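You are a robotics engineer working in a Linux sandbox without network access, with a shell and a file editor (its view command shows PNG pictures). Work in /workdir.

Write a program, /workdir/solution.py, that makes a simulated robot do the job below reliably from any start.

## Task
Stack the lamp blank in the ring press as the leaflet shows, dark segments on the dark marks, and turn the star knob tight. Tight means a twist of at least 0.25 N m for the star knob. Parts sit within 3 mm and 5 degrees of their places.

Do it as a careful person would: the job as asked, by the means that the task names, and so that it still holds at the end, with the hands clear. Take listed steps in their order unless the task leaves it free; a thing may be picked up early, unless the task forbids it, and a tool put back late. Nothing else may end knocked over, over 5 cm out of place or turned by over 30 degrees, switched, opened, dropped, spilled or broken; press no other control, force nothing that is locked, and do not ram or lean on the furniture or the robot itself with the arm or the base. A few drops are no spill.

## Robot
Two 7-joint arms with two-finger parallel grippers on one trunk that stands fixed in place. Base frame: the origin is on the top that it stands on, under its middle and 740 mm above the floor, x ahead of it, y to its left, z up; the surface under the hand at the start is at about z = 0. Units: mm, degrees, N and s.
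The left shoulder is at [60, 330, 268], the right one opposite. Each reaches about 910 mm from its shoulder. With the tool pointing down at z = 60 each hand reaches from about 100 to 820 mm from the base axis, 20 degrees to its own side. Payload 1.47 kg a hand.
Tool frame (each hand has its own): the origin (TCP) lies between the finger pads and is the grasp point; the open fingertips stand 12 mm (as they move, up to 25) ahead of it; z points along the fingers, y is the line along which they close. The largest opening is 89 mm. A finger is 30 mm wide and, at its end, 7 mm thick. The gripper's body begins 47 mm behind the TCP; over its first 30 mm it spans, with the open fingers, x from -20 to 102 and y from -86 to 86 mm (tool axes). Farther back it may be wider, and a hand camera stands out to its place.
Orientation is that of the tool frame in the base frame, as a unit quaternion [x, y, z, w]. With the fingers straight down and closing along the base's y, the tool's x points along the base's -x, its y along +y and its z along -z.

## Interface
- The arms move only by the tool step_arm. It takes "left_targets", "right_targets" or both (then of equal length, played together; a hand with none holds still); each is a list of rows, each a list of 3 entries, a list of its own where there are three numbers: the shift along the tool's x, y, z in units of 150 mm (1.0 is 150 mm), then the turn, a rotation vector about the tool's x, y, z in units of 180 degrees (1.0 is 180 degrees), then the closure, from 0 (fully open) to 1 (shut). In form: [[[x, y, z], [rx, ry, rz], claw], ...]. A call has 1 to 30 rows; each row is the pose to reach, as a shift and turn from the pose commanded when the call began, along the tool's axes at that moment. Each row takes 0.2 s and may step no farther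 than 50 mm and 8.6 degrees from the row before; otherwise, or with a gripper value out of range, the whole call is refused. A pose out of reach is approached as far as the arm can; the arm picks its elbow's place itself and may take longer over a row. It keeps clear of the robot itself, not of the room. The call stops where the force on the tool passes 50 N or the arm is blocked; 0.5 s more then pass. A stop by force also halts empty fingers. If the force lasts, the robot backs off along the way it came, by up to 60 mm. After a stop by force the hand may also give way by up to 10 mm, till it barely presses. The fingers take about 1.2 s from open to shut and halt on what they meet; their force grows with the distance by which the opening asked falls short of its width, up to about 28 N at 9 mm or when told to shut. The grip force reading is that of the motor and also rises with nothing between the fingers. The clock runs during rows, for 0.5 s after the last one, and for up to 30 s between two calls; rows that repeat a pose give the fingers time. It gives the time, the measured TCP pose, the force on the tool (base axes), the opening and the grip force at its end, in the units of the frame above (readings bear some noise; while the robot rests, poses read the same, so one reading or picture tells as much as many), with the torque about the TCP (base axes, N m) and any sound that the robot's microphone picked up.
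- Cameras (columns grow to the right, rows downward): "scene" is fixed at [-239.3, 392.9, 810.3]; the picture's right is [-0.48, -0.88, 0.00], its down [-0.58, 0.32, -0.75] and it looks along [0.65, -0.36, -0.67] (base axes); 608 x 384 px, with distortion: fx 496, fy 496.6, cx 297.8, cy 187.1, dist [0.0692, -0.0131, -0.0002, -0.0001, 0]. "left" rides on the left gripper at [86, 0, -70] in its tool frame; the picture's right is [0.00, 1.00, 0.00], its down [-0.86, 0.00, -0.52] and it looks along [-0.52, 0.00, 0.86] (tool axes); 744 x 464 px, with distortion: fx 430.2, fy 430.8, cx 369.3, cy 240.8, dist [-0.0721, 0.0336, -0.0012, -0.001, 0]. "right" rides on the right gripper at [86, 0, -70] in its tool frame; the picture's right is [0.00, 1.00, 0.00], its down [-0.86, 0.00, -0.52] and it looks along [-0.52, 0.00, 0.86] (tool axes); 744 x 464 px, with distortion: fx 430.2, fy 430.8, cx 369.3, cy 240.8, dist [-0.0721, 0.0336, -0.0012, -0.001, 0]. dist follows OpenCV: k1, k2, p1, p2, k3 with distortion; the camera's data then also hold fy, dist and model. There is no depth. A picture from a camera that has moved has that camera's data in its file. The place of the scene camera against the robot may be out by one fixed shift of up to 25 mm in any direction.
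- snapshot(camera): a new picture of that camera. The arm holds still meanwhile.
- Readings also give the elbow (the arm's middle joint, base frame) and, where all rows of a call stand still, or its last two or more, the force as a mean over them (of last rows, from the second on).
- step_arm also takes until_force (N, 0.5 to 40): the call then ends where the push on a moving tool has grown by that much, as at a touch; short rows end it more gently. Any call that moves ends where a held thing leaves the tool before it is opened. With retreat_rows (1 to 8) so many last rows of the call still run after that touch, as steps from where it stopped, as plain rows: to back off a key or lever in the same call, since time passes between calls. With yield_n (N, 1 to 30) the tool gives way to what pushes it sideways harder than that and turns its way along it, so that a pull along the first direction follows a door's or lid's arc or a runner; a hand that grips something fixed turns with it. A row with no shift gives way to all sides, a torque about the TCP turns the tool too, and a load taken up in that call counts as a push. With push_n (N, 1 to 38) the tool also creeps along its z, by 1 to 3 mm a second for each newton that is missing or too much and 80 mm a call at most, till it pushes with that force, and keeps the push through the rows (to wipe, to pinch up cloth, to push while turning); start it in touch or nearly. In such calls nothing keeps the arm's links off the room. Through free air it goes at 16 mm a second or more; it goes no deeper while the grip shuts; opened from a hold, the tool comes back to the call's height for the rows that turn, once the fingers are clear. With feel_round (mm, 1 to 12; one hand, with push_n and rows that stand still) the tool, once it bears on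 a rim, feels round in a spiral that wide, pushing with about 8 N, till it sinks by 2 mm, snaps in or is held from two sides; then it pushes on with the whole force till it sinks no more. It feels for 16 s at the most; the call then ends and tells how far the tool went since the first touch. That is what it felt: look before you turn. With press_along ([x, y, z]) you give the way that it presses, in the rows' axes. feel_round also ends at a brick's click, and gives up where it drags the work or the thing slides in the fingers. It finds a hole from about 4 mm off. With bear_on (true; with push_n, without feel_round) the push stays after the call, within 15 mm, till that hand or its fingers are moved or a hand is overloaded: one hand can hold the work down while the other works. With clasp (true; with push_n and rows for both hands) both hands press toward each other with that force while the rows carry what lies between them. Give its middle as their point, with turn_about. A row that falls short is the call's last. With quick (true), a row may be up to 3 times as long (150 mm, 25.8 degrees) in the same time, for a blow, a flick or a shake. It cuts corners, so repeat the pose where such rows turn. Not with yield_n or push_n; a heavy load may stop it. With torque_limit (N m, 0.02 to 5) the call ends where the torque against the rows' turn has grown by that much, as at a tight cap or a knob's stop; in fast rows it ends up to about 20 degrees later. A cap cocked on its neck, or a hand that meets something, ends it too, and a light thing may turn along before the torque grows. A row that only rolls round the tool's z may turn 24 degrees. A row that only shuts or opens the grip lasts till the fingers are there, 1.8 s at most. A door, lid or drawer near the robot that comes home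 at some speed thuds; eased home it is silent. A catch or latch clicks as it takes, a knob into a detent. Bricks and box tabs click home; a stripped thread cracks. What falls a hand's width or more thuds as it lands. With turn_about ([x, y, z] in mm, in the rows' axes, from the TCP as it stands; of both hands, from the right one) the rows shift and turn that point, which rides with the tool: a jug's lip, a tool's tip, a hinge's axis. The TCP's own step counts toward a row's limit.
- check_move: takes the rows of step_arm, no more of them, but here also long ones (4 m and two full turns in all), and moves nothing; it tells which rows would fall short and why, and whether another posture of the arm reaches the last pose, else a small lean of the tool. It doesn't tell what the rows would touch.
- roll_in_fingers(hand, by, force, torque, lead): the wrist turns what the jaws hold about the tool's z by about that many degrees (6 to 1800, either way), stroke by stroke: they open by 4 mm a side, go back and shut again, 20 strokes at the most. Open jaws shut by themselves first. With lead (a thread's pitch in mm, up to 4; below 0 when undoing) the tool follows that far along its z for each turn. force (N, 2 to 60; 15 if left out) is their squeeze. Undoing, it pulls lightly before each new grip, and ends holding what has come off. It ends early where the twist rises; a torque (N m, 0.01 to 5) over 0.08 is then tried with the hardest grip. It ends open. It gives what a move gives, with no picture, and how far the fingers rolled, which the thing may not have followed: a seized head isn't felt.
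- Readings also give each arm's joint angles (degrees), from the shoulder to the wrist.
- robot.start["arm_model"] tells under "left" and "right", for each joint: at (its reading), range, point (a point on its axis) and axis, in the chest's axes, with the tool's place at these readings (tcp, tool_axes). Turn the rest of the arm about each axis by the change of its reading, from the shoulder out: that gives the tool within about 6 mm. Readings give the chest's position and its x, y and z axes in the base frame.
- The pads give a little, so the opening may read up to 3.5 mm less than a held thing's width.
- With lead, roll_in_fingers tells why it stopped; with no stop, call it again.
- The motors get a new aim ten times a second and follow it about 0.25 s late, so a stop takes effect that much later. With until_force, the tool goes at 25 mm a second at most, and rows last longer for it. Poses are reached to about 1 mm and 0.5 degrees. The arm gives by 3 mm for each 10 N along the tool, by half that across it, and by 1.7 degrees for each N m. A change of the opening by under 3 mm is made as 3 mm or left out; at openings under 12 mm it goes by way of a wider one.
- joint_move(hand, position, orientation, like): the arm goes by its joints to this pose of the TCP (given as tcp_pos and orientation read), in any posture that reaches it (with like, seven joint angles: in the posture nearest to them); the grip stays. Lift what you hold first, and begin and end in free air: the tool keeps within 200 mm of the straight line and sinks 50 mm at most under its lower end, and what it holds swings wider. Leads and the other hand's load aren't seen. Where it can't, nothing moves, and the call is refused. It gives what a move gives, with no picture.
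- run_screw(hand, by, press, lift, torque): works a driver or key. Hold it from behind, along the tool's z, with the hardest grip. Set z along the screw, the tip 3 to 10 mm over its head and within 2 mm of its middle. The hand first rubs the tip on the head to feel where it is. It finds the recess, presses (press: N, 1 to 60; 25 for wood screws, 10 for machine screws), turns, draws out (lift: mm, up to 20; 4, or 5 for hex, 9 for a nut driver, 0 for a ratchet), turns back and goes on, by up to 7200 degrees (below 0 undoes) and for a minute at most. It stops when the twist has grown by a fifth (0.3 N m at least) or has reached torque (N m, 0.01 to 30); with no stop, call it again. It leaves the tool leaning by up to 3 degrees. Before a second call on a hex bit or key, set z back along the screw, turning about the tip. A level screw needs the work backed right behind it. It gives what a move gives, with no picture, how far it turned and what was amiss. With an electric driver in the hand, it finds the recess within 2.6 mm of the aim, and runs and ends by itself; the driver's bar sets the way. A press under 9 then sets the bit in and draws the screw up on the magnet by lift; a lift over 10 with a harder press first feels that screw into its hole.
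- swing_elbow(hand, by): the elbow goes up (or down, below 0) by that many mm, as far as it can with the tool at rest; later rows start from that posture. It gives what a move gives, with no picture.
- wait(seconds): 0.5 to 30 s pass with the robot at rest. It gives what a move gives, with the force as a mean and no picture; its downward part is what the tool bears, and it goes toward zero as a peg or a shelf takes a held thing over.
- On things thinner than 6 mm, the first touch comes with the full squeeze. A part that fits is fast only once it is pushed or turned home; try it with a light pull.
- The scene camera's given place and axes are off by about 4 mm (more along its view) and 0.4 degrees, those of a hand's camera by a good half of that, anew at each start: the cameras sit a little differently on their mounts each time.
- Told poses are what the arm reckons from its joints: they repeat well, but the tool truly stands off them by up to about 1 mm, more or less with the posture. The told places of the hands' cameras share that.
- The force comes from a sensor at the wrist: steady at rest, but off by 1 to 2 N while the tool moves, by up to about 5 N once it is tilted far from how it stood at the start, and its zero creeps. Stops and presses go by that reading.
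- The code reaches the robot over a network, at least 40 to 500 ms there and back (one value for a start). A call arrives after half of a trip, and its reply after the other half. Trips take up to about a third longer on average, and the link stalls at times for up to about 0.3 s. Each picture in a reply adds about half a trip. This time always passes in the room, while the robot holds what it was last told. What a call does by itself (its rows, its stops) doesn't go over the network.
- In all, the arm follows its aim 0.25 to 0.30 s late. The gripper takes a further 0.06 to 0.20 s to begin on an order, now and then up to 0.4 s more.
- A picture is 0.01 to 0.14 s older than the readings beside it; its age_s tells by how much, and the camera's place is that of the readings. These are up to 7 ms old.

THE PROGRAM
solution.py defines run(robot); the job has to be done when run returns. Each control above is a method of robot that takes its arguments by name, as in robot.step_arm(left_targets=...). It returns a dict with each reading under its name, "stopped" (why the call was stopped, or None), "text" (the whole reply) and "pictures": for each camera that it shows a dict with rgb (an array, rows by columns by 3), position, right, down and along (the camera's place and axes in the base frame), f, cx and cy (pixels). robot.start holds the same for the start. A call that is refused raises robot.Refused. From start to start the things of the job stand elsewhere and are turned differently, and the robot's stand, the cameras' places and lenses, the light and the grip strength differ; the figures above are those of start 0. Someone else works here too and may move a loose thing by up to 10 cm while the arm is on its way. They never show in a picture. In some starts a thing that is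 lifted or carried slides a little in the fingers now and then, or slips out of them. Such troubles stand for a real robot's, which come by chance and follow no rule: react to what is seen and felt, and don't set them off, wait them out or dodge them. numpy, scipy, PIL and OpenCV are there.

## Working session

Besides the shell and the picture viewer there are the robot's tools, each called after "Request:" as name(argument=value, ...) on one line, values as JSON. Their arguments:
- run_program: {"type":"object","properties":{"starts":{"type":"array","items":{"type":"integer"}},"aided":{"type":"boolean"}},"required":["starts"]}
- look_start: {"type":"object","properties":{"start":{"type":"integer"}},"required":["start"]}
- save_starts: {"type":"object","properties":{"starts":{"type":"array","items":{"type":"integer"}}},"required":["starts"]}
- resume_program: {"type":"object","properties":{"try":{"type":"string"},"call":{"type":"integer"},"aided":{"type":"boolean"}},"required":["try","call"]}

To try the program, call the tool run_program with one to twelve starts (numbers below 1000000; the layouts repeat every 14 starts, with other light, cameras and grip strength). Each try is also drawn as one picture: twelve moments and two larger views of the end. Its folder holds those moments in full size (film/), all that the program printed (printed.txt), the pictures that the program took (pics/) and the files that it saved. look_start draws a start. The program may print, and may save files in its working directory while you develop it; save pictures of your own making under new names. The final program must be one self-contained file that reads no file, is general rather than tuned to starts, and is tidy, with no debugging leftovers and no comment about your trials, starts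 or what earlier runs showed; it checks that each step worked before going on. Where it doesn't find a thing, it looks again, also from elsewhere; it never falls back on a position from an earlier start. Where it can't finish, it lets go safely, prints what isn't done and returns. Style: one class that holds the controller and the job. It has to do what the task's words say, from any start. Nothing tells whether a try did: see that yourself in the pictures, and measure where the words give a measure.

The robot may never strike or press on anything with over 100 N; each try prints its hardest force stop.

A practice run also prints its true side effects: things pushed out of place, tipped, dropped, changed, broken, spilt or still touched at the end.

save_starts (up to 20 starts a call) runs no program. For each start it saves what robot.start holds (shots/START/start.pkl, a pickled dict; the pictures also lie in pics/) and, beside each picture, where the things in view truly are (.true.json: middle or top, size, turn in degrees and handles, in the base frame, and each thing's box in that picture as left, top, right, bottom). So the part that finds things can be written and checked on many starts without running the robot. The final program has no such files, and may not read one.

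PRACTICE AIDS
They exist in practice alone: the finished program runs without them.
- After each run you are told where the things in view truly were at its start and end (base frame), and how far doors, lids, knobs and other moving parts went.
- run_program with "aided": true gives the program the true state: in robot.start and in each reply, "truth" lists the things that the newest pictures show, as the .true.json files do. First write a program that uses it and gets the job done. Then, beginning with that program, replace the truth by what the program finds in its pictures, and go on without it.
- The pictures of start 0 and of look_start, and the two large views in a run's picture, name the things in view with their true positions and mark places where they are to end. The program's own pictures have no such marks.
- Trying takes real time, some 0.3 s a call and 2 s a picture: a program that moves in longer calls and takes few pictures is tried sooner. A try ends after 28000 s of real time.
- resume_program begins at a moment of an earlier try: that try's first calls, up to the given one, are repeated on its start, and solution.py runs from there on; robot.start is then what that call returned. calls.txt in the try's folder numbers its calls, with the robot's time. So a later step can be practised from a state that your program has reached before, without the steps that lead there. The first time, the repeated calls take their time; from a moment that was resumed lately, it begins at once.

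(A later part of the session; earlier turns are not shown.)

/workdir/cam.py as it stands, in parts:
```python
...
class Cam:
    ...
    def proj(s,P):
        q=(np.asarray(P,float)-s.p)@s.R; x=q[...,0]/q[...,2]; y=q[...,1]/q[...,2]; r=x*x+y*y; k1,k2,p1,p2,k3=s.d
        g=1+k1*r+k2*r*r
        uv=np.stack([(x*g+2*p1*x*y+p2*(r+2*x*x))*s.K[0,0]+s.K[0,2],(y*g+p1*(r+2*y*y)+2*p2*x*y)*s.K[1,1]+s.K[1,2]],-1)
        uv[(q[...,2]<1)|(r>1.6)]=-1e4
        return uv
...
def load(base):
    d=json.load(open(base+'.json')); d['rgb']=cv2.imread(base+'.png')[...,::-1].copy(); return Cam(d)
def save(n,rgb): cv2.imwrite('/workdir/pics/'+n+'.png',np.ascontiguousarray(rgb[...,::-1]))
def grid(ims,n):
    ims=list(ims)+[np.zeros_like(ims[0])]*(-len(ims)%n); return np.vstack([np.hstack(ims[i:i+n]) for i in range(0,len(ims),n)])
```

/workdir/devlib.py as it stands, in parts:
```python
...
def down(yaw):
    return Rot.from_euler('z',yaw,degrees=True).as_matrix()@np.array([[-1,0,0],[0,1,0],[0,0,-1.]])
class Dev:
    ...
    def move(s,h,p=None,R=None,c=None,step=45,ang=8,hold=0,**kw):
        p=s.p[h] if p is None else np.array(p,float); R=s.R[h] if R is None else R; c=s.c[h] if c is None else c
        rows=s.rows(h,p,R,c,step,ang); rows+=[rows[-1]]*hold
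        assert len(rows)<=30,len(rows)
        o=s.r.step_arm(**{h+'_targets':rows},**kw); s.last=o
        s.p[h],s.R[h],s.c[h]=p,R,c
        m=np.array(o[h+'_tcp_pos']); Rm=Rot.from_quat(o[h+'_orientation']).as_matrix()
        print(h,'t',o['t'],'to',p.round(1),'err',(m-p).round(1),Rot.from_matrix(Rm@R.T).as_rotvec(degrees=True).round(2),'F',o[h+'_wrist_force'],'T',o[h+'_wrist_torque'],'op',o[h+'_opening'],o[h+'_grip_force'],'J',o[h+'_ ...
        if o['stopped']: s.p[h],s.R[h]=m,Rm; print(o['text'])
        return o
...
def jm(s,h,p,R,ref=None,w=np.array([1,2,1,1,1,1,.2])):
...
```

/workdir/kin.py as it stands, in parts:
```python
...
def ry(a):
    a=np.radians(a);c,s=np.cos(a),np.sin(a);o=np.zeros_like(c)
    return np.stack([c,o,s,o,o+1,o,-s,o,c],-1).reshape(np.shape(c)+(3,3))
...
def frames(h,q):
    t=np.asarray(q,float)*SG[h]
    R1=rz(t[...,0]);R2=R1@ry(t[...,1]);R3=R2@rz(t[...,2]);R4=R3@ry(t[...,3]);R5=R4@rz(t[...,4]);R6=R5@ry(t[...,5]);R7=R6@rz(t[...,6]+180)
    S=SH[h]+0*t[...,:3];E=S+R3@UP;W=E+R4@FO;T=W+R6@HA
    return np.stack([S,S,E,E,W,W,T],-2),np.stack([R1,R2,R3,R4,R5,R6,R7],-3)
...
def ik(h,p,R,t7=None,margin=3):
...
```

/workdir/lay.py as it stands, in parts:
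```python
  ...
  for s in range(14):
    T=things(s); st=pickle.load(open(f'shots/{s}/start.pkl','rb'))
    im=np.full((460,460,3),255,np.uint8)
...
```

Request:
run_program(starts=[8])

```text
start 8: the program ran to its end; ended at 79 s after 40 calls; force stops 0; side effects: none; picture: runs/005_start8/film.png
truly, at the start (base frame, mm): dark segment middle [124.0, 513.0, 13.0], turned 142.0 degrees; dark segment middle [244.0, 604.0, 13.0], turned 92.0 degrees; pale segment middle [187.0, -40.0, 13.0], turned -178.0 degrees; dark segment middle [-72.0, 485.0, 13.0], turned 123.0 degrees; pale segment middle [112.0, -46.0, 13.0], turned 61.0 degrees; dark segment middle [374.0, 268.0, 13.0], turned -137.0 degrees; pale segment middle [223.0, -117.0, 13.0], turned -84.0 degrees; shoulder disc middle [281.0, 460.0, 18.0], turned -1.0 degrees; large neck ring middle [75.0, -159.0, 10.0], turned 163.0 degrees; middle neck ring middle [438.0, -9.0, 10.0], turned 56.0 degrees; small neck ring middle [188.0, -278.0, 10.0], turned -109.0 degrees; thick washer middle [356.0, 100.0, 5.0], turned -46.0 degrees; star knob middle [421.0, 545.0, 15.0], turned 142.0 degrees; leaflet middle [606.0, 152.0, 133.0], turned -94.0 degrees
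truly, at the end (base frame, mm): dark segment middle [124.0, 513.0, 13.0], turned 142.0 degrees; pale segment middle [17.0, 187.0, 13.0], turned -88.0 degrees; dark segment middle [244.0, 604.0, 13.0], turned 92.0 degrees; pale segment middle [187.0, -40.0, 13.0], turned -178.0 degrees; dark segment middle [-72.0, 485.0, 13.0], turned 123.0 degrees; pale segment middle [112.0, -46.0, 13.0], turned 61.0 degrees; dark segment middle [374.0, 268.0, 13.0], turned -137.0 degrees; pale segment middle [223.0, -117.0, 13.0], turned -84.0 degrees; shoulder disc middle [281.0, 460.0, 18.0], turned -1.0 degrees; large neck ring middle [75.0, -159.0, 10.0], turned 163.0 degrees; middle neck ring middle [438.0, -9.0, 10.0], turned 56.0 degrees; small neck ring middle [188.0, -278.0, 10.0], turned -109.0 degrees; thick washer middle [356.0, 100.0, 5.0], turned -46.0 degrees; star knob middle [421.0, 545.0, 15.0], turned 142.0 degrees
3 -0.11] F [0.5, 0.2, 0.1] T [-0.04, 0.06, 0.0] op 29.9 0.0 J [19.5, -29.7, 10.2, 148.9, 6.0, 60.7, -154.7] None []
left t 49.6 to [330. 170. 201.] err [-0.2 -0.1  0. ] [-0.11  0.11 -0.11] F [0.1, -0.1, -0.2] T [0.01, 0.01, 0.0] op 29.9 0.1 J [19.5, -29.9, 10.2, 148.9, 6.0, 60.8, -154.7] None []
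left t 50.7 to [331. 170. 201.] err [ 0.2  0.7 -0.2] [-0.11  0.11 -0.11] F [0.0, -0.2, -0.1] T [0.02, 0.0, 0.0] op 29.9 0.0 J [19.4, -29.7, 10.1, 148.7, 5.9, 60.8, -154.8] None []
left t 51.8 to [331.  170.5 201. ] err [ 0.1  0.1 -0.3] [-0.11  0.11 -0.11] F [0.0, -0.1, 0.0] T [0.01, 0.0, -0.01] op 29.9 0.2 J [19.4, -29.7, 10.1, 148.8, 5.9, 60.8, -154.8] None []
left t 53.5 to [331.  170.5 201. ] err [ 0.1  0.1 -0.3] [-0.11  0.11 -0.11] F [0.0, 0.0, -0.2] T [-0.02, -0.01, 0.0] op 29.9 0.0 J [19.4, -29.7, 10.1, 148.8, 5.9, 60.8, -154.8] None []
left t 55.1 to [330. 170. 300.] err [-0.5  0.2 -0.4] [-0.23  0.11 -0.11] F [0.0, 0.1, -0.2] T [-0.02, 0.01, 0.0] op 29.9 0.0 J [18.4, -33.2, 9.3, 134.8, 5.4, 78.1, -155.0] None []
left t 56.7 to [430. 170. 350.] err [ 0.7  0.4 -0.4] [-0.11  0.23 -0.11] F [0.0, -0.2, 0.0] T [0.02, -0.01, 0.0] op 29.9 0.0 J [16.2, -14.4, 6.0, 111.9, 1.7, 82.5, -158.3] None []
left t 58.7 to [430. 370. 350.] err [ 0.2 -0.1 -0.4] [-0.34  0.11 -0.23] F [-0.1, 0.2, 0.3] T [-0.03, -0.01, 0.0] op 29.9 0.0 J [29.9, -23.8, -28.5, 116.9, -10.9, 84.5, -175.7] None []
left t 61.2 to [330. 470. 350.] err [ 1.  -0.3  0.8] [-0.11  0.11 -0.11] F [0.3, -0.2, -0.1] T [0.02, 0.04, 0.0] op 29.9 0.1 J [35.1, -48.7, -37.9, 124.9, -27.6, 96.3, -175.5] None []
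left t 64.4 to [330. 170. 350.] err [0.5 0.6 0.1] [0. 0. 0.] F [0.1, 0.0, 0.0] T [-0.01, 0.01, 0.0] op 29.9 0.0 J [54.1, -33.5, -16.7, 125.7, -9.2, 86.7, -139.4] None []
JM right t 66.1 err [-0.4 -0.9  1. ] [ 0.07 -0.13  0.02] q [ 15.4 -55.2  -7.7 119.2  46.   68.  130. ] dq [ 0.5 -0.1 -0.2 -0.1 -0.3 -0.1  0.1] None []
JM right t 69.9 err [-0.3 -0.8  0.1] [-0.17 -0.13  0.03] q [128.5 -50.1 -74.   74.    8.7 100.2 110. ] dq [-1.7  5.9 -5.6 -0.5  6.7  1.5 -4.7] None []
JM left t 73.0 err [-0.7 -0.9 -0.6] [0.11 0.11 0.23] q [  60.8  -37.4  -47.6   96.2  -28.2  108.7 -170. ] dq [-1.   0.6  0.4  0.3  0.5 -0.3 -0.3] None []
JM right t 75.3 err [0.  0.1 0.2] [ 0.2   0.08 -0.04] q [149.8 -45.3 -85.5  53.4   6.7 133.8  92. ] dq [-0.1  0.1 -0.   0.2  0.2 -0.1 -0.1] None []
JM right t 78.6 err [-0.2 -0.2  0.2] [-0.18 -0.08  0.11] q [125.9 -56.4 -52.3 132.3 -31.3  88.5 100. ] dq [-5.1  5.2  1.8  0.5  4.1 -2.8 -4.5] None []
```

```bash
cd /workdir; grep JM runs/005_start8/printed.txt | cut -c1-250 | head -8; cat >> cam.py <<'E'
def snap(path,cam=None):
    o=pickle.load(open(path,'rb')); c=Cam(next(iter(o['pictures'].values()))); c.o=o; return c
E
python3 -c "
from cam import *
ims=[]
for n in ['a89','a56','a30','a0','b30','c30']:
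    c=snap(f'runs/005_start8/snap_{n}.pkl'); ims.append(cv2.resize(c.rgb[::-1,::-1][:400,150:600][::-1,::-1][::-1,::-1],None,fx=1.4,fy=1.4))
save('a',grid(ims,3))
save('b',grid([snap(f'runs/005_start8/snap_{n}.pkl').rgb[::-1,::-1] for n in ['g','h','i','j','k','f30']],2))
"
```

```text
JM right t 2.0 err [-0.4 -0.5  0. ] [ 0.11 -0.11  0.  ] q [  25.3  -41.    -3.9  123.1   -2.6   97.8 -158. ] dq [ 0.2 -0.2 -0.2  0.2 -0.  -0.   0.1] None []
JM right t 8.1 err [ 0.1  0.1 -0.2] [ 0.26 -0.11  0.03] q [ 32.1 -37.5  -5.  133.4  55.   62.6 100. ] dq [-2.2  0.1  1.4  0.   1.2  0.9 -0.9] None []
JM left t 13.8 err [0.1 0.  0.1] [ 0.08 -0.24  0.  ] q [-24.9 -43.4  35.9 124.5  23.8  92.7 -86. ] dq [-1.3 -0.8  0.6 -0.   0.7  0.3 -0.7] None []
JM left t 30.6 err [ 0.2  0.4 -0.2] [-0.34  0.    0.  ] q [ -14.4  -39.    30.4  125.1   18.6   89.9 -170. ] dq [ 4.6  1.5 -3.   0.3 -2.  -1.   2.3] None []
JM left t 35.8 err [ 0.  -0.1 -0.4] [0.   0.11 0.  ] q [-10.7 -37.8  28.2 125.3  16.8  89.1  12. ] dq [-0.9 -0.2  0.5 -0.1  0.5  0.2 -0.5] None []
JM left t 39.2 err [ 0.   0.4 -0.1] [-0.16 -0.   -0.  ] q [-10.7 -37.8  28.2 125.3  16.8  89.1 102. ] dq [ 0.3 -0.  -0.3  0.1 -0.  -0.1  0. ] None []
JM left t 45.9 err [ 0.5 -0.1 -0.1] [-0.11  0.11 -0.23] q [  15.6  -33.3   11.6  134.6    6.5   78.3 -156. ] dq [ 2.6  0.4 -2.1 -0.  -1.1 -0.2  0.8] None []
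JM right t 66.1 err [-0.4 -0.9  1. ] [ 0.07 -0.13  0.02] q [ 15.4 -55.2  -7.7 119.2  46.   68.  130. ] dq [ 0.5 -0.1 -0.2 -0.1 -0.3 -0.1  0.1] None []
```

View /workdir/pics/a.png

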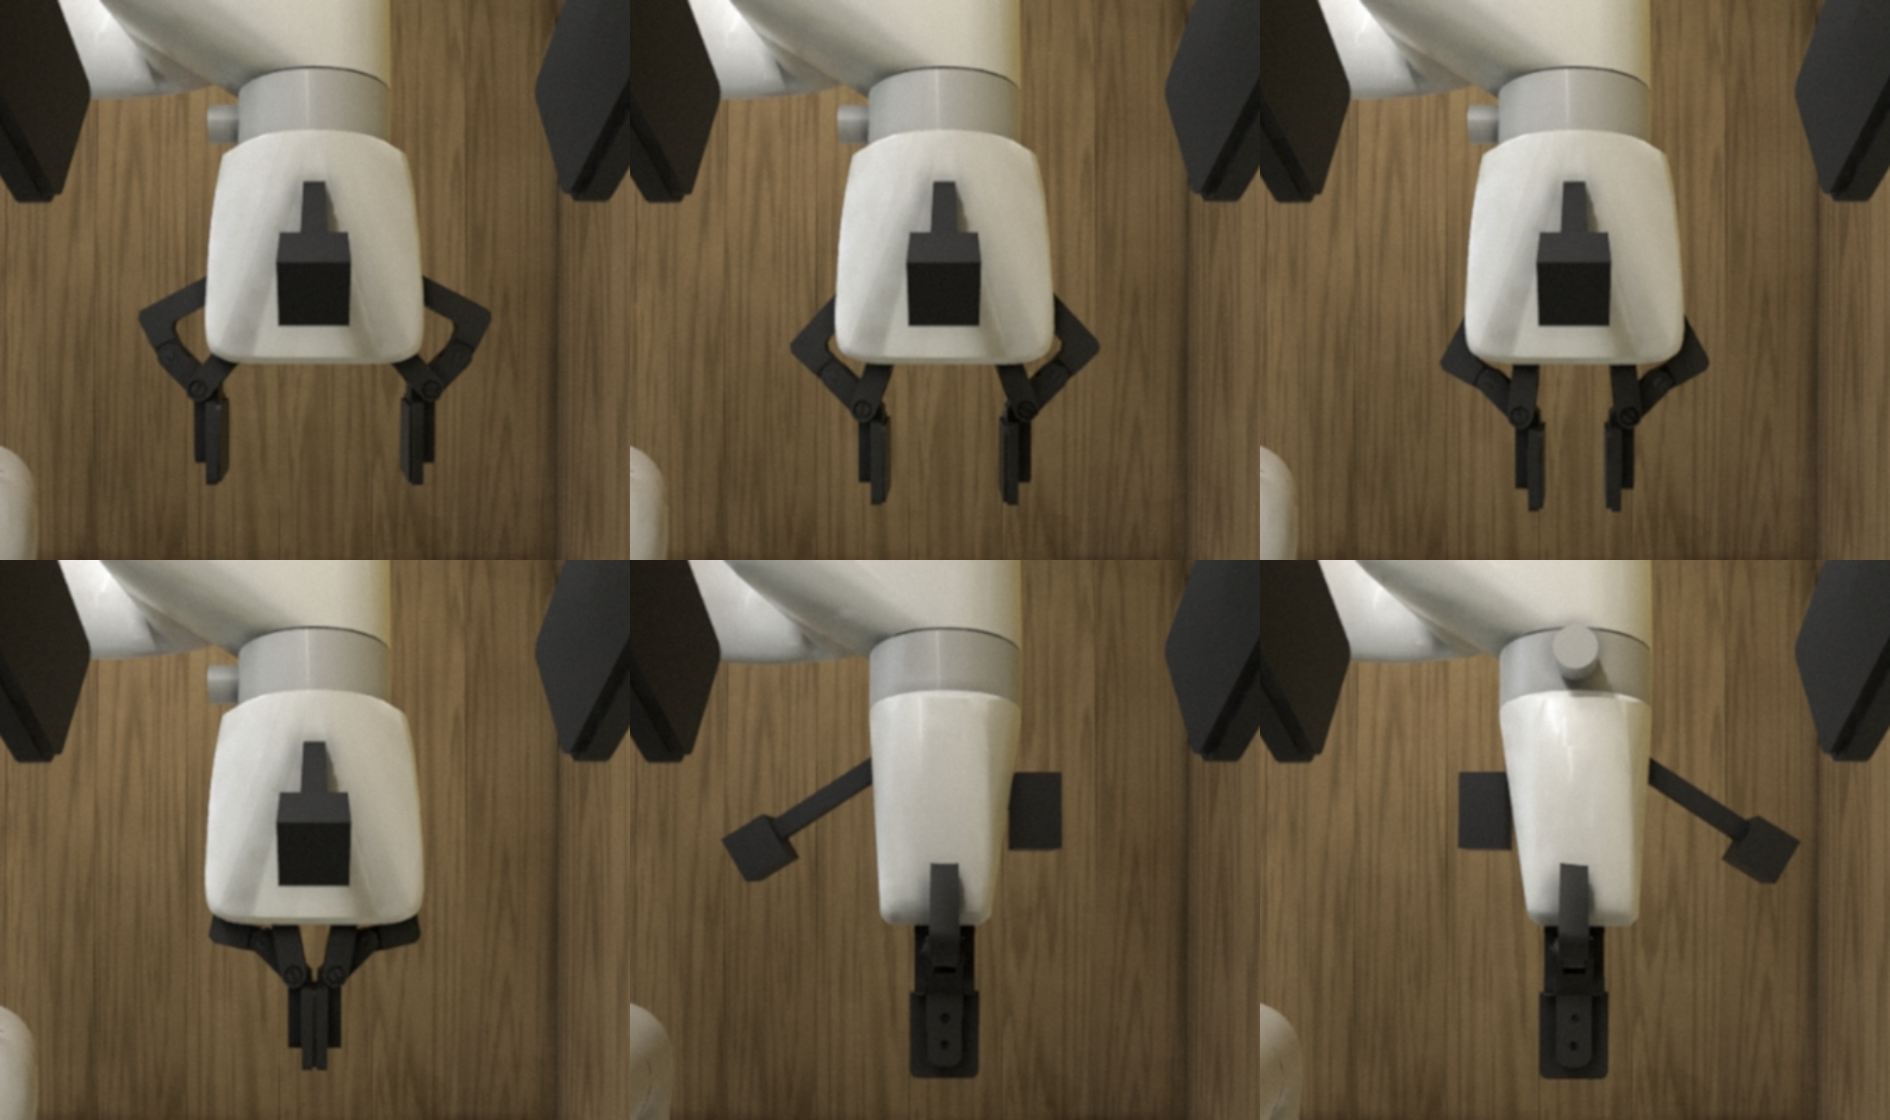

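View /workdir/pics/b.png

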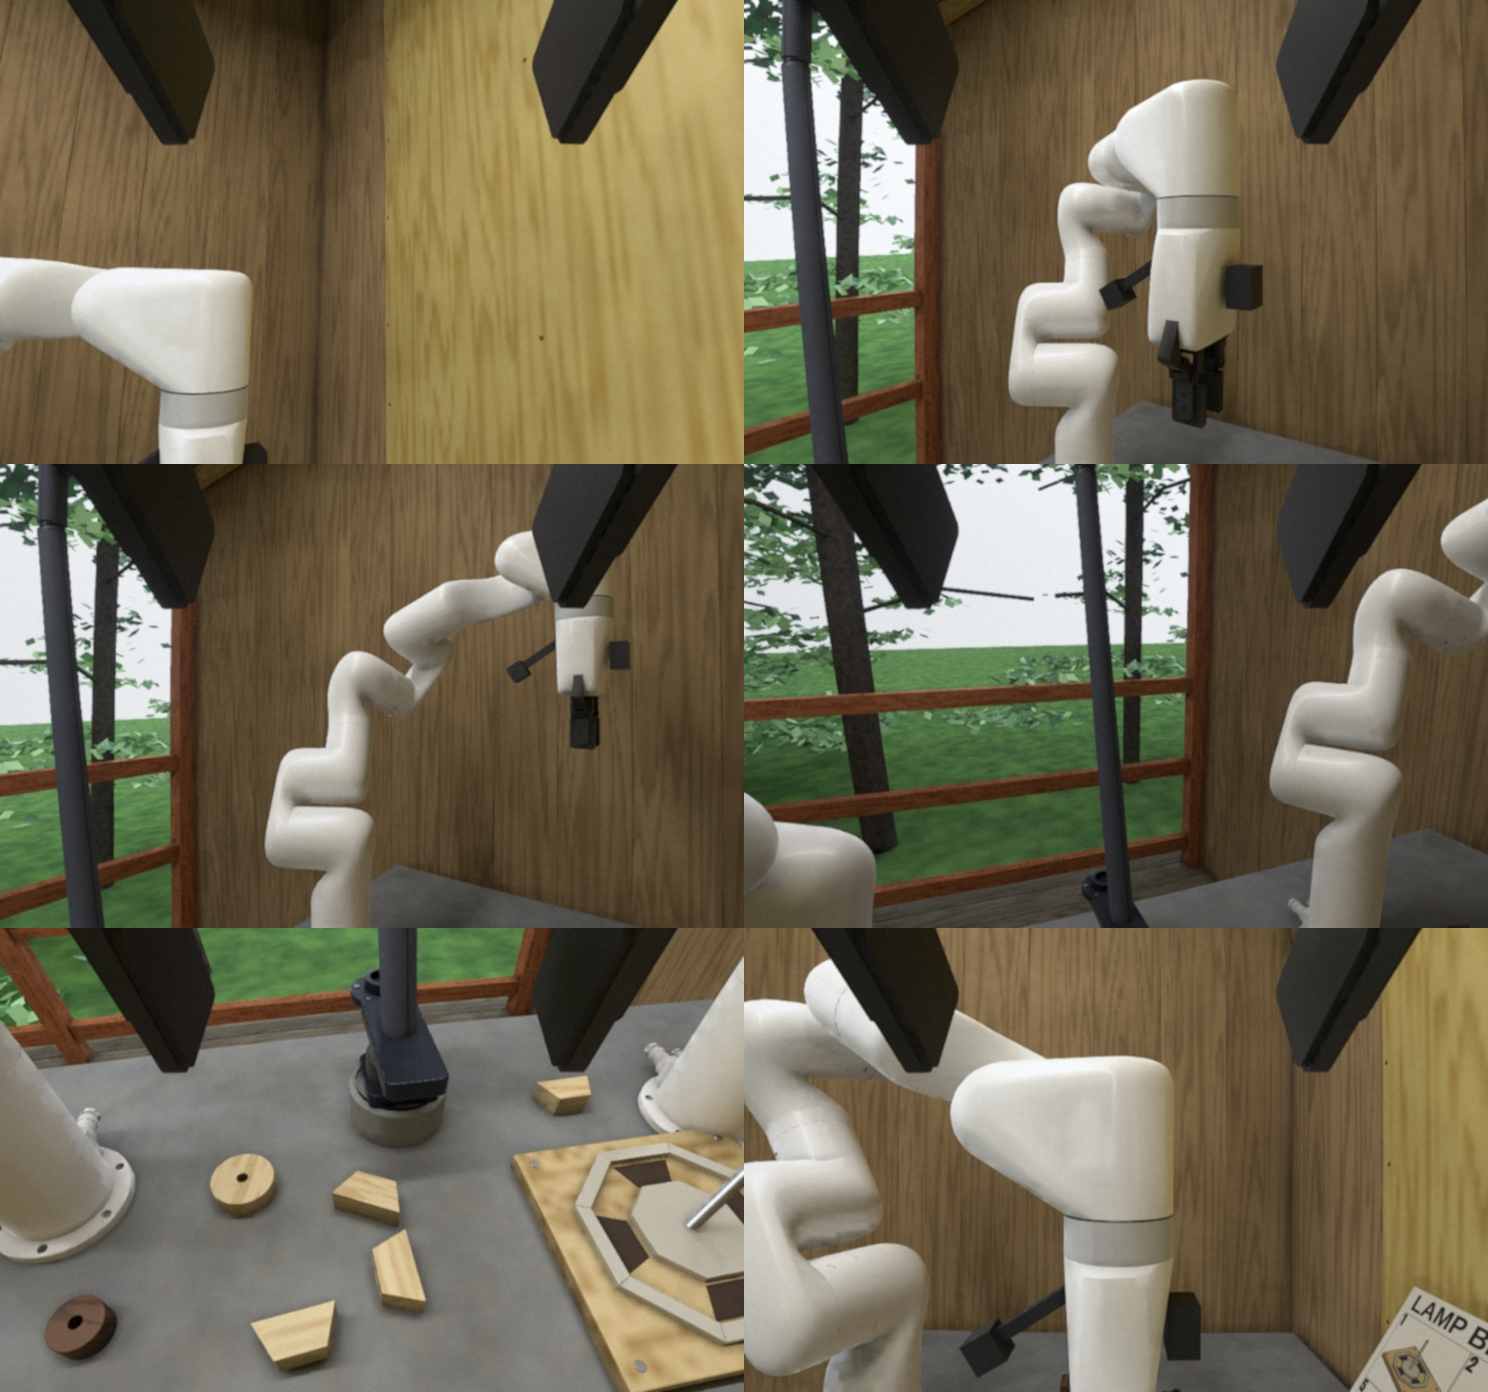

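```bash
cd /workdir; python3 -c "
from cam import *
from scipy.spatial.transform import Rotation as Rot
ims=[]
for n,ax in [('a89',1),('a56',1),('a30',1),('b30',0)]:
    c=snap(f'runs/005_start8/snap_{n}.pkl'); p=np.array(c.o['left_tcp_pos']);R=Rot.from_quat(c.o['left_orientation']).as_matrix()
    Z,U=np.meshgrid(np.arange(-180,40,.25),np.arange(-110,110,.25),indexing='ij')
    uv=c.proj(p+U[...,None]*R[:,ax]+Z[...,None]*R[:,2]).astype(np.float32)
    o=cv2.remap(c.rgb,uv[...,0],uv[...,1],cv2.INTER_CUBIC); o=(255*(o/255)**.6).astype(np.uint8)
    for v in range(-180,40,20): cv2.line(o,(0,(v+180)*4),(880,(v+180)*4),(0,200,255) if v else (255,0,0)); cv2.putText(o,str(v),(0,(v+180)*4+14),0,.5,(0,0,255))
    for v in range(-100,110,20): cv2.line(o,((v+110)*4,0),((v+110)*4,880),(0,200,255) if v else (255,0,0)); cv2.putText(o,str(v),((v+110)*4,870),0,.5,(0,0,255))
    ims.append(o); print(c.o['left_opening'])
save('a',grid(ims,2))
"
```

```text
Traceback (most recent call last):
  File "<string>", line 6, in <module>
    c=snap(f'runs/005_start8/snap_{n}.pkl'); p=np.array(c.o['left_tcp_pos']);R=Rot.from_quat(c.o['left_orientation']).as_matrix()
                                                        ~~~^^^^^^^^^^^^^^^^
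KeyError: 'left_tcp_pos'
```

View /workdir/pics/a.png

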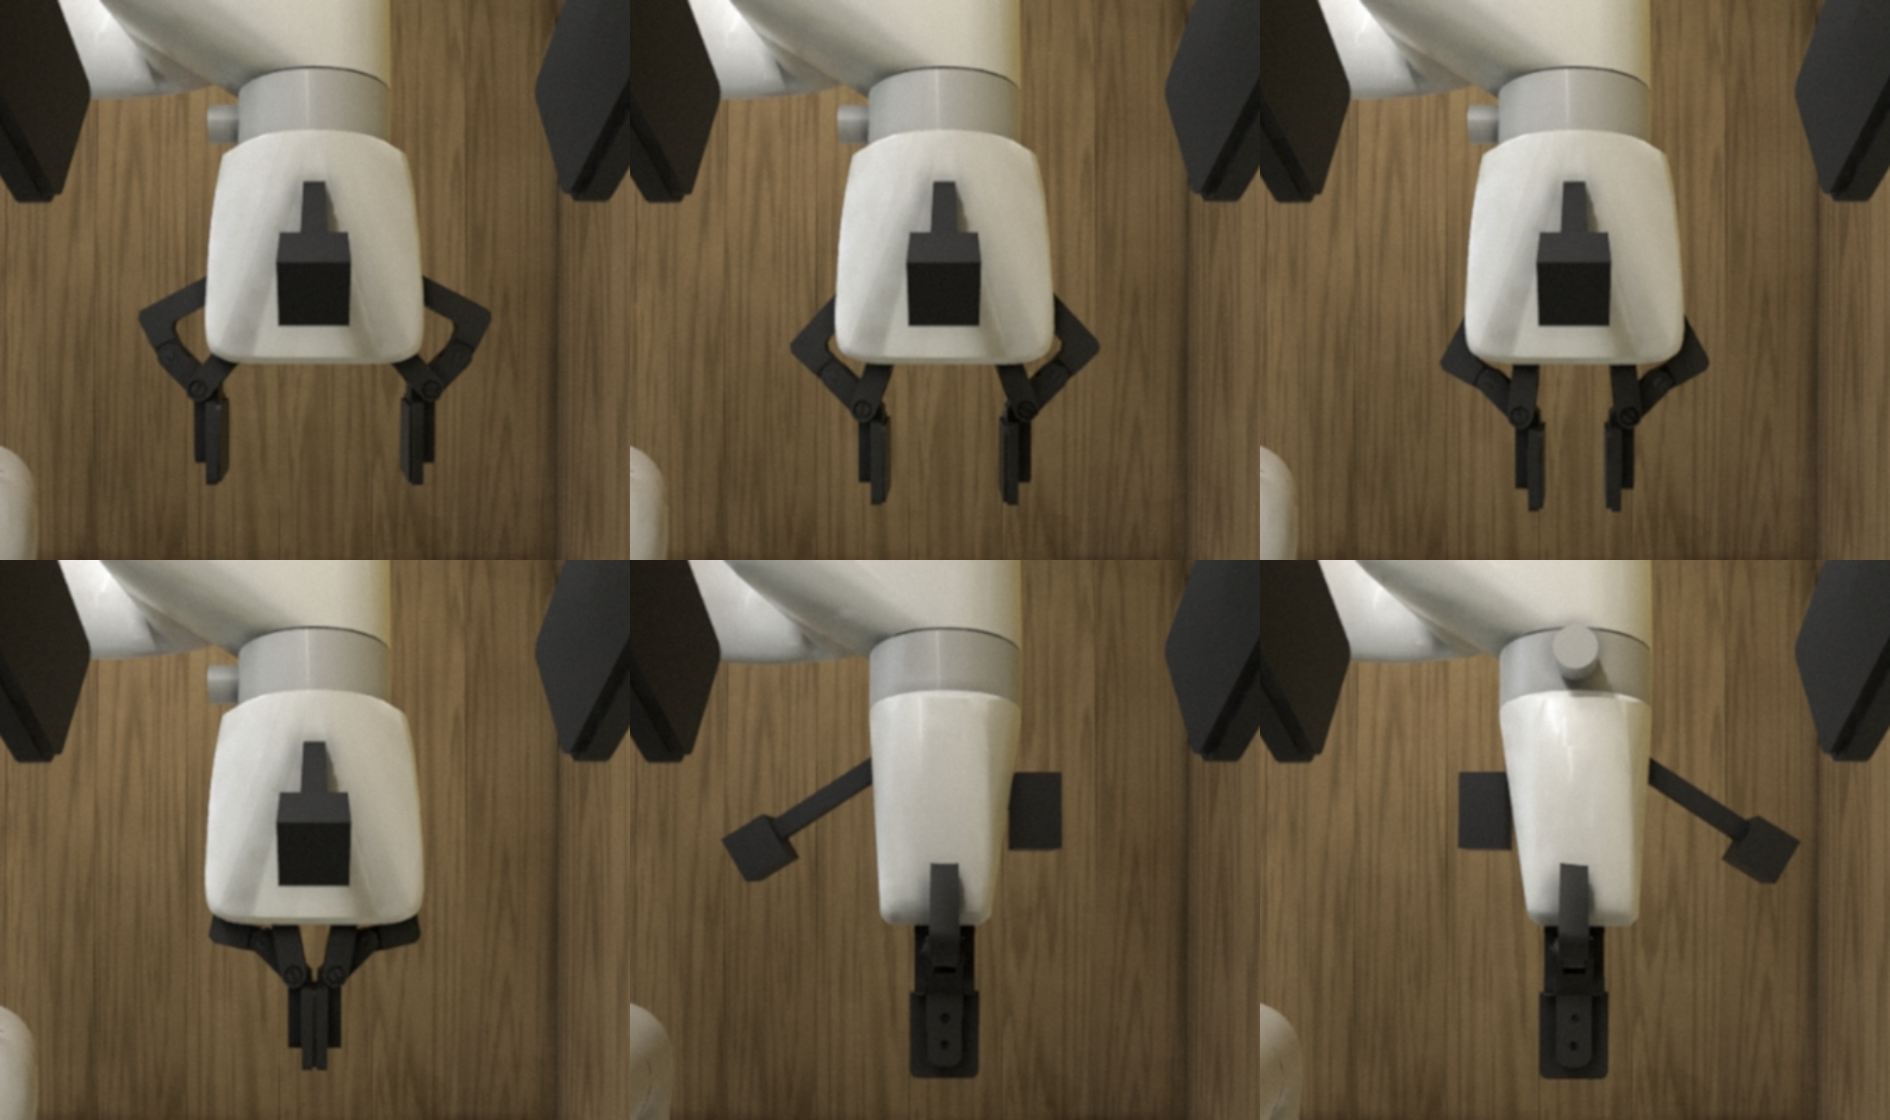

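```bash
cd /workdir; python3 -c "
from cam import *
from devlib import down
ims=[]
for n,ax,yaw in [('a89',1,90),('a56',1,90),('a30',1,90),('b30',0,0)]:
    c=snap(f'runs/005_start8/snap_{n}.pkl'); p=np.array([330,170,350.]);R=down(yaw)
    Z,U=np.meshgrid(np.arange(-180,40,1/3),np.arange(-110,110,1/3),indexing='ij')
    uv=c.proj(p+U[...,None]*R[:,ax]+Z[...,None]*R[:,2]).astype(np.float32)
    o=cv2.remap(c.rgb,uv[...,0],uv[...,1],cv2.INTER_CUBIC); o=(255*(o/255)**.6).astype(np.uint8)
    for v in range(-180,40,20): cv2.line(o,(0,(v+180)*3),(880,(v+180)*3),(0,200,255) if v else (255,0,0)); cv2.putText(o,str(v),(0,(v+180)*3+14),0,.5,(0,0,255))
    for v in range(-100,110,20): cv2.line(o,((v+110)*3,0),((v+110)*3,880),(0,200,255) if v else (255,0,0)); cv2.putText(o,str(v),((v+110)*3,650),0,.5,(0,0,255))
    ims.append(o)
print({k:v for k,v in c.o.items() if k!='pictures'})
save('a',grid(ims,2))
" && echo ok
```

```text
{'stopped': None, 'text': 'taken', 'taken': ''}
ok
```

View /workdir/pics/a.png

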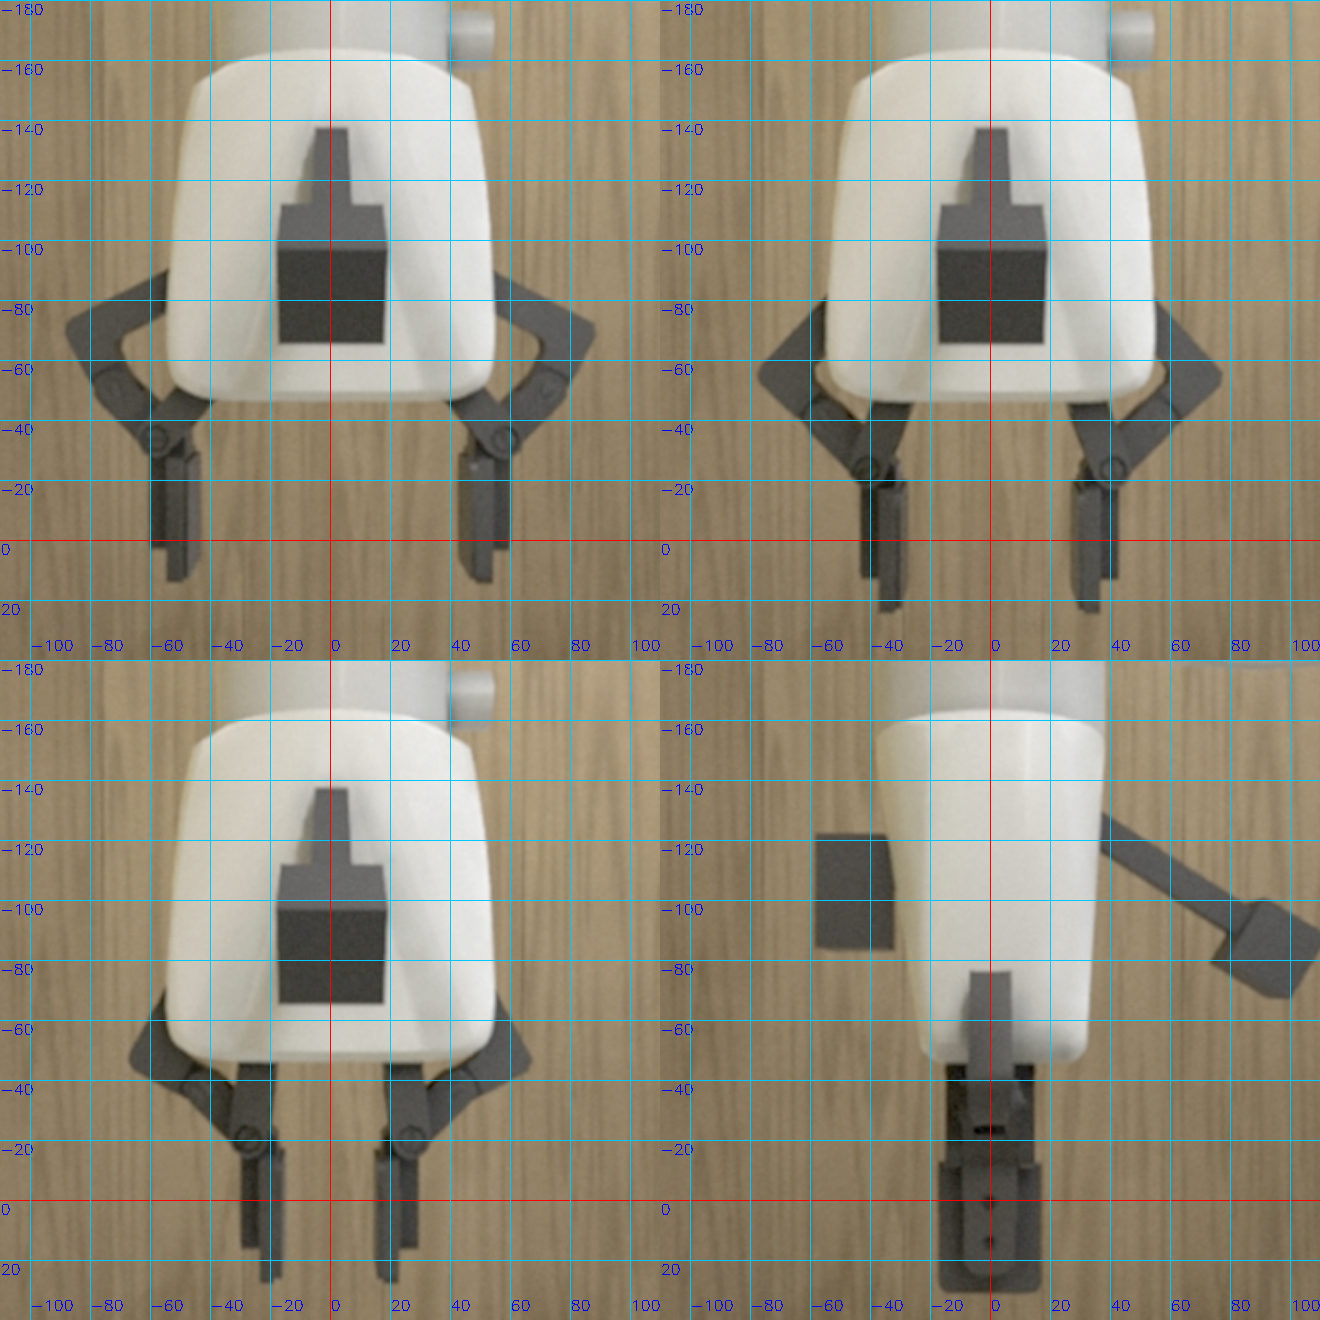

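```bash
cd /workdir
cat > solution.py <<'E'
import sys; sys.path.insert(0,'/workdir')
from devlib import *
def look(d,h,tgt,dist,yaw,tilt,name):
    R=down(yaw)@kin.ry(tilt); a=R@[-.52,0,.86]
    p=np.array(tgt)-a*dist-R@[86,0,-70]
    print(name,p)
    if d.jm(h,p,R,ref=[0,0,0,90,0,90,0]): d.snap(h,name)
def run(robot):
    d=Dev(robot)
    d.jm('right',[300,-200,500],down(0))
    d.jm('left',[430,150,400],down(-90))
    C=np.array([490,68,20.])
    for i,(yaw,tilt,dist) in enumerate([(-90,31,300),(-135,31,300),(-180,31,300),(-225,31,300),(-90,0,310),(-135,0,310),(-180,0,310),(-45,0,310),(-90,55,330)]):
        look(d,'left',C,dist,yaw,tilt,f'p{i}')
    look(d,'left',C+[0,0,90],220,-90,-25,'r0')
    look(d,'left',C+[0,0,90],220,-135,-25,'r1')
    d.jm('left',[490,260,260],down(-90))
    look(d,'left',C+[0,65,0],200,-90,-10,'f0')
    d.jm('left',[490,260,260],down(-90))
    look(d,'left',[707,82,15],180,-45,-15,'k0')
    look(d,'left',[707,82,15],180,-45,31,'k1')
    d.jm('left',[600,60,260],down(-90))
    look(d,'left',[640,-116,15],220,-90,-10,'d0')
    look(d,'left',[640,-116,15],220,-90,20,'d1')
    d.jm('left',[450,100,330],down(-90))
    d.jm('left',[250,60,260],down(-90))
    look(d,'left',[201,-125,15],190,-90,25,'w0')
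    look(d,'left',[160,-135,15],190,-110,0,'w1')
E
```

```text
(no output)
```

Request:
run_program(starts=[0], aided=true)

```text
start 0: the program crashed; ended at 31 s after 18 calls; force stops 0; side effects: none; picture: runs/006_start0/film.png
truly, at the start (base frame, mm): dark segment middle [429.0, 258.0, 13.0], turned -126.0 degrees; pale segment middle [274.0, 136.0, 13.0], turned 121.0 degrees; dark segment middle [799.0, 140.0, 13.0], turned -124.0 degrees; pale segment middle [174.0, 127.0, 13.0], turned -20.0 degrees; dark segment middle [580.0, 212.0, 13.0], turned 163.0 degrees; pale segment middle [204.0, -31.0, 13.0], turned -32.0 degrees; dark segment middle [847.0, 50.0, 13.0], turned -74.0 degrees; pale segment middle [111.0, -38.0, 13.0], turned -82.0 degrees; shoulder disc middle [640.0, -116.0, 18.0], turned 172.0 degrees; large neck ring middle [481.0, -123.0, 10.0], turned 152.0 degrees; middle neck ring middle [338.0, -114.0, 10.0], turned -173.0 degrees; small neck ring middle [201.0, -125.0, 10.0], turned -23.0 degrees; thick washer middle [121.0, -151.0, 5.0], turned -119.0 degrees; star knob middle [707.0, 82.0, 15.0], turned -15.0 degrees; leaflet middle [420.0, -339.0, 133.0], turned 174.0 degrees
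truly, at the end (base frame, mm): dark segment middle [429.0, 258.0, 13.0], turned -126.0 degrees; pale segment middle [274.0, 136.0, 13.0], turned 121.0 degrees; dark segment middle [799.0, 140.0, 13.0], turned -124.0 degrees; pale segment middle [174.0, 127.0, 13.0], turned -20.0 degrees; dark segment middle [580.0, 212.0, 13.0], turned 163.0 degrees; pale segment middle [204.0, -31.0, 13.0], turned -32.0 degrees; dark segment middle [847.0, 50.0, 13.0], turned -74.0 degrees; pale segment middle [111.0, -38.0, 13.0], turned -82.0 degrees; shoulder disc middle [640.0, -116.0, 18.0], turned 172.0 degrees; large neck ring middle [481.0, -123.0, 10.0], turned 152.0 degrees; middle neck ring middle [338.0, -114.0, 10.0], turned -173.0 degrees; small neck ring middle [201.0, -125.0, 10.0], turned -23.0 degrees; thick washer middle [121.0, -151.0, 5.0], turned -119.0 degrees; star knob middle [707.0, 82.0, 15.0], turned -15.0 degrees; leaflet middle [420.0, -339.0, 133.0], turned 174.0 degrees
20011778]
JM left t 12.4 err [-0.1 -0.4 -0.2] [ 0.06 -0.08 -0.23] q [ 21.9   7.4  27.6 114.4 -37.8  67.  112. ] dq [ 1.7 -0.1 -1.8  0.   0.2 -0.2 -0.2] None ['hardest press of base, trunk or arm so far: 50 N', 'stops so far: 1']
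p2 [453.17455297  68.         217.20011778]
JM left t 14.8 err [ 0.1  0.6 -0.2] [-0.06 -0.1   0.22] q [ 17.7 -12.8  20.3 140.9 -30.   29.6  62. ] dq [ 1.8  0.1 -1.7 -0.  -1.1  0.2  1. ] None ['hardest press of base, trunk or arm so far: 50 N', 'stops so far: 1']
p3 [463.96047668  94.03952332 217.20011778]
JM left t 18.1 err [-0.1  0.1  0.4] [-0.04  0.27  0.17] q [ 18.8 -15.3  11.  146.   29.8  21.4 -40. ] dq [ 1.2  0.  -1.3 -0.2 -0.8  0.3  0.7] None ['hardest press of base, trunk or arm so far: 50 N', 'stops so far: 1']
p4 [490.  143.2 216.6]
JM left t 22.4 err [-0.1 -0.1  0.2] [-0.24 -0.08  0.16] q [-23.1   0.8  46.7 118.2  -0.7  61.2 114. ] dq [ 17.7  -0.3 -17.8   0.2   0.7  -0.2  -0.4] None ['hardest press of base, trunk or arm so far: 50 N', 'stops so far: 1']
p5 [543.17442995 121.17442995 216.6       ]
JM left t 24.6 err [ 0.  -0.5 -0.3] [ 0.17  0.19 -0.23] q [ 13.8  11.5  10.4 104.9  -2.3  63.8  70. ] dq [-0.3  0.1  0.4 -0.2 -0.2  0.2  0. ] None ['hardest press of base, trunk or arm so far: 50 N', 'stops so far: 1']
p6 [565.2  68.  216.6]
JM left t 26.7 err [ 0.3 -0.1 -0.3] [ 0.34  0.11 -0.  ] q [18.3 19.9 10.7 93.5 -3.9 67.  30. ] dq [-0.3  0.3  0.6 -0.4 -0.5  0.4  0.3] None ['hardest press of base, trunk or arm so far: 50 N', 'stops so far: 1']
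p7 [436.82557005 121.17442995 216.6       ]
JM left t 30.6 err [0.5 0.1 0.4] [-0.11  0.04 -0.03] q [ 10.1  -6.9  18.3 126.1   2.5  60.5 162. ] dq [ 4.8  0.2 -4.8 -0.1 -0.6  0.   0.3] None ['hardest press of base, trunk or arm so far: 50 N', 'stops so far: 1']
p8 [490.         -58.03656412 212.75005708]
Traceback (most recent call last):
  File "solution.py", line 14, in run
    look(d,'left',C,dist,yaw,tilt,f'p{i}')
    ~~~~^^^^^^^^^^^^^^^^^^^^^^^^^^^^^^^^^^
  File "solution.py", line 7, in look
    if d.jm(h,p,R,ref=[0,0,0,90,0,90,0]): d.snap(h,name)
       ~~~~^^^^^^^^^^^^^^^^^^^^^^^^^^^^^
  File "/workdir/devlib.py", line 31, in jm
    q=Q[(((Q-ref)*w)**2).sum(1).argmin()]
        ~~~~~~~~~~~~~~~~~~~~~~~~~~~~~~^^
ValueError: attempt to get argmin of an empty sequence
```

```bash
cd /workdir; head -12 runs/006_start0/printed.txt | cut -c1-420; ls runs/006_start0
```

```text
JM right t 2.0 err [ 43.5  52.1 -39.3] [-0.34 -0.46  0.34] q [  51.9  -29.9  -13.    97.2   -6.9  111.9 -142. ] dq [-4.2  7.8  2.9  2.3  2.5 -9.9 -1.1] stopped (right hand): the arm was blocked (forearm on something outside); the commanded pose is now the measured one ['the right forearm leant on something, up to 62 N', 'hardest press of base, trunk or arm so far: 50 N', 'stops so far: 1', 'stopped (right hand): the 
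JM left t 8.3 err [ 0.2  0.3 -0.2] [-0.08  0.24 -0.16] q [ 83.9 -18.3 -46.8 100.3 -13.2  92.3 128. ] dq [-1.3  0.7  0.6 -0.1  0.8  0.1 -1. ] None ['hardest press of base, trunk or arm so far: 50 N', 'stops so far: 1']
p0 [490.          31.17455297 217.20011778]
JM left t 10.3 err [-0.1 -0.5 -0.5] [-0.16 -0.02  0.08] q [ 39.3  28.8   7.5  80.8 -24.4  94.1 140. ] dq [ 0.4 -0.1 -0.6  0.2  0.4 -0.3 -0.1] None ['hardest press of base, trunk or arm so far: 50 N', 'stops so far: 1']
p1 [463.96047668  41.96047668 217.20011778]
JM left t 12.4 err [-0.1 -0.4 -0.2] [ 0.06 -0.08 -0.23] q [ 21.9   7.4  27.6 114.4 -37.8  67.  112. ] dq [ 1.7 -0.1 -1.8  0.   0.2 -0.2 -0.2] None ['hardest press of base, trunk or arm so far: 50 N', 'stops so far: 1']
p2 [453.17455297  68.         217.20011778]
JM left t 14.8 err [ 0.1  0.6 -0.2] [-0.06 -0.1   0.22] q [ 17.7 -12.8  20.3 140.9 -30.   29.6  62. ] dq [ 1.8  0.1 -1.7 -0.  -1.1  0.2  1. ] None ['hardest press of base, trunk or arm so far: 50 N', 'stops so far: 1']
p3 [463.96047668  94.03952332 217.20011778]
JM left t 18.1 err [-0.1  0.1  0.4] [-0.04  0.27  0.17] q [ 18.8 -15.3  11.  146.   29.8  21.4 -40. ] dq [ 1.2  0.  -1.3 -0.2 -0.8  0.3  0.7] None ['hardest press of base, trunk or arm so far: 50 N', 'stops so far: 1']
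p4 [490.  143.2 216.6]
JM left t 22.4 err [-0.1 -0.1  0.2] [-0.24 -0.08  0.16] q [-23.1   0.8  46.7 118.2  -0.7  61.2 114. ] dq [ 17.7  -0.3 -17.8   0.2   0.7  -0.2  -0.4] None ['hardest press of base, trunk or arm so far: 50 N', 'stops so far: 1']
calls.txt
film
film.png
pics
printed.txt
snap_p0.pkl
snap_p1.pkl
snap_p2.pkl
snap_p3.pkl
snap_p4.pkl
snap_p5.pkl
snap_p6.pkl
snap_p7.pkl
solution.py
```

```bash
cd /workdir; cat > carve.py <<'E'
from cam import *; import kin,os
views=[]
for s in sorted(map(int,os.listdir('shots'))):
    st=pickle.load(open(f'shots/{s}/start.pkl','rb')); c=Cam(st['pictures']['scene'])
    views.append((c,{h:st[h+'_joint angles'] for h in kin.SH}))
def mask(c):
    f=cv2.GaussianBlur(c.rgb,(3,3),0).astype(float); w=np.percentile(f.max(2),97)
    sat=(f.max(2)-f.min(2))/(f.max(2)+1)
    # table grey is darker than the arm
    t=np.median(f.max(2)[sat<.2]) 
    return (sat<.25)&(f.max(2)>0.62*w)
g=np.arange(-170,171,8.); out=[]
for h in ['left','right']:
  row=[]
  for L,zr in [(0,(-170,170)),(1,(-70,270)),(2,(-220,120)),(3,(-70,270)),(4,(-250,90)),(5,(-120,220))]:
    V=np.stack(np.meshgrid(g,g,np.arange(zr[0],zr[1]+1,8.),indexing='ij'),-1); hit=np.zeros(V.shape[:3]);n=hit.copy()
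    for c,q in views:
        if not hasattr(c,'m'): c.m=mask(c)
        P,R=kin.frames(h,q[h]); uv=np.round(c.proj(P[L]+V@R[L].T)).astype(int); ok=(uv>=0).all(-1)&(uv[...,0]<608)&(uv[...,1]<384)
        hit[ok]+=c.m[uv[ok][:,1],uv[ok][:,0]]; n+=ok
    f=np.where(n>2,hit/np.maximum(n,1),0)**3
    col=[]
    for im in (f.max(1).T[::-1],f.max(0).T[::-1]):
        im=cv2.resize((im*255).astype(np.uint8),None,fx=7,fy=7,interpolation=cv2.INTER_NEAREST); im=np.dstack([im]*3)
        for v in range(-150,171,50): x=int((v+174)*7/8); cv2.line(im,(x,0),(x,400),(255,0,0) if v==0 else (0,150,255))
        for v in range(-300,300,50): y=int((zr[0]+42*8+4-v)*7/8); cv2.line(im,(0,y),(400,y),(255,0,0) if v==0 else (0,150,255))
        cv2.putText(im,f'{h} L{L+1}',(3,14),0,.5,(255,255,0)); col.append(im)
    row.append(np.vstack(col))
  out.append(np.hstack(row))
save('a',np.vstack(out))
E
python3 carve.py && echo ok
```

```text
ok
```

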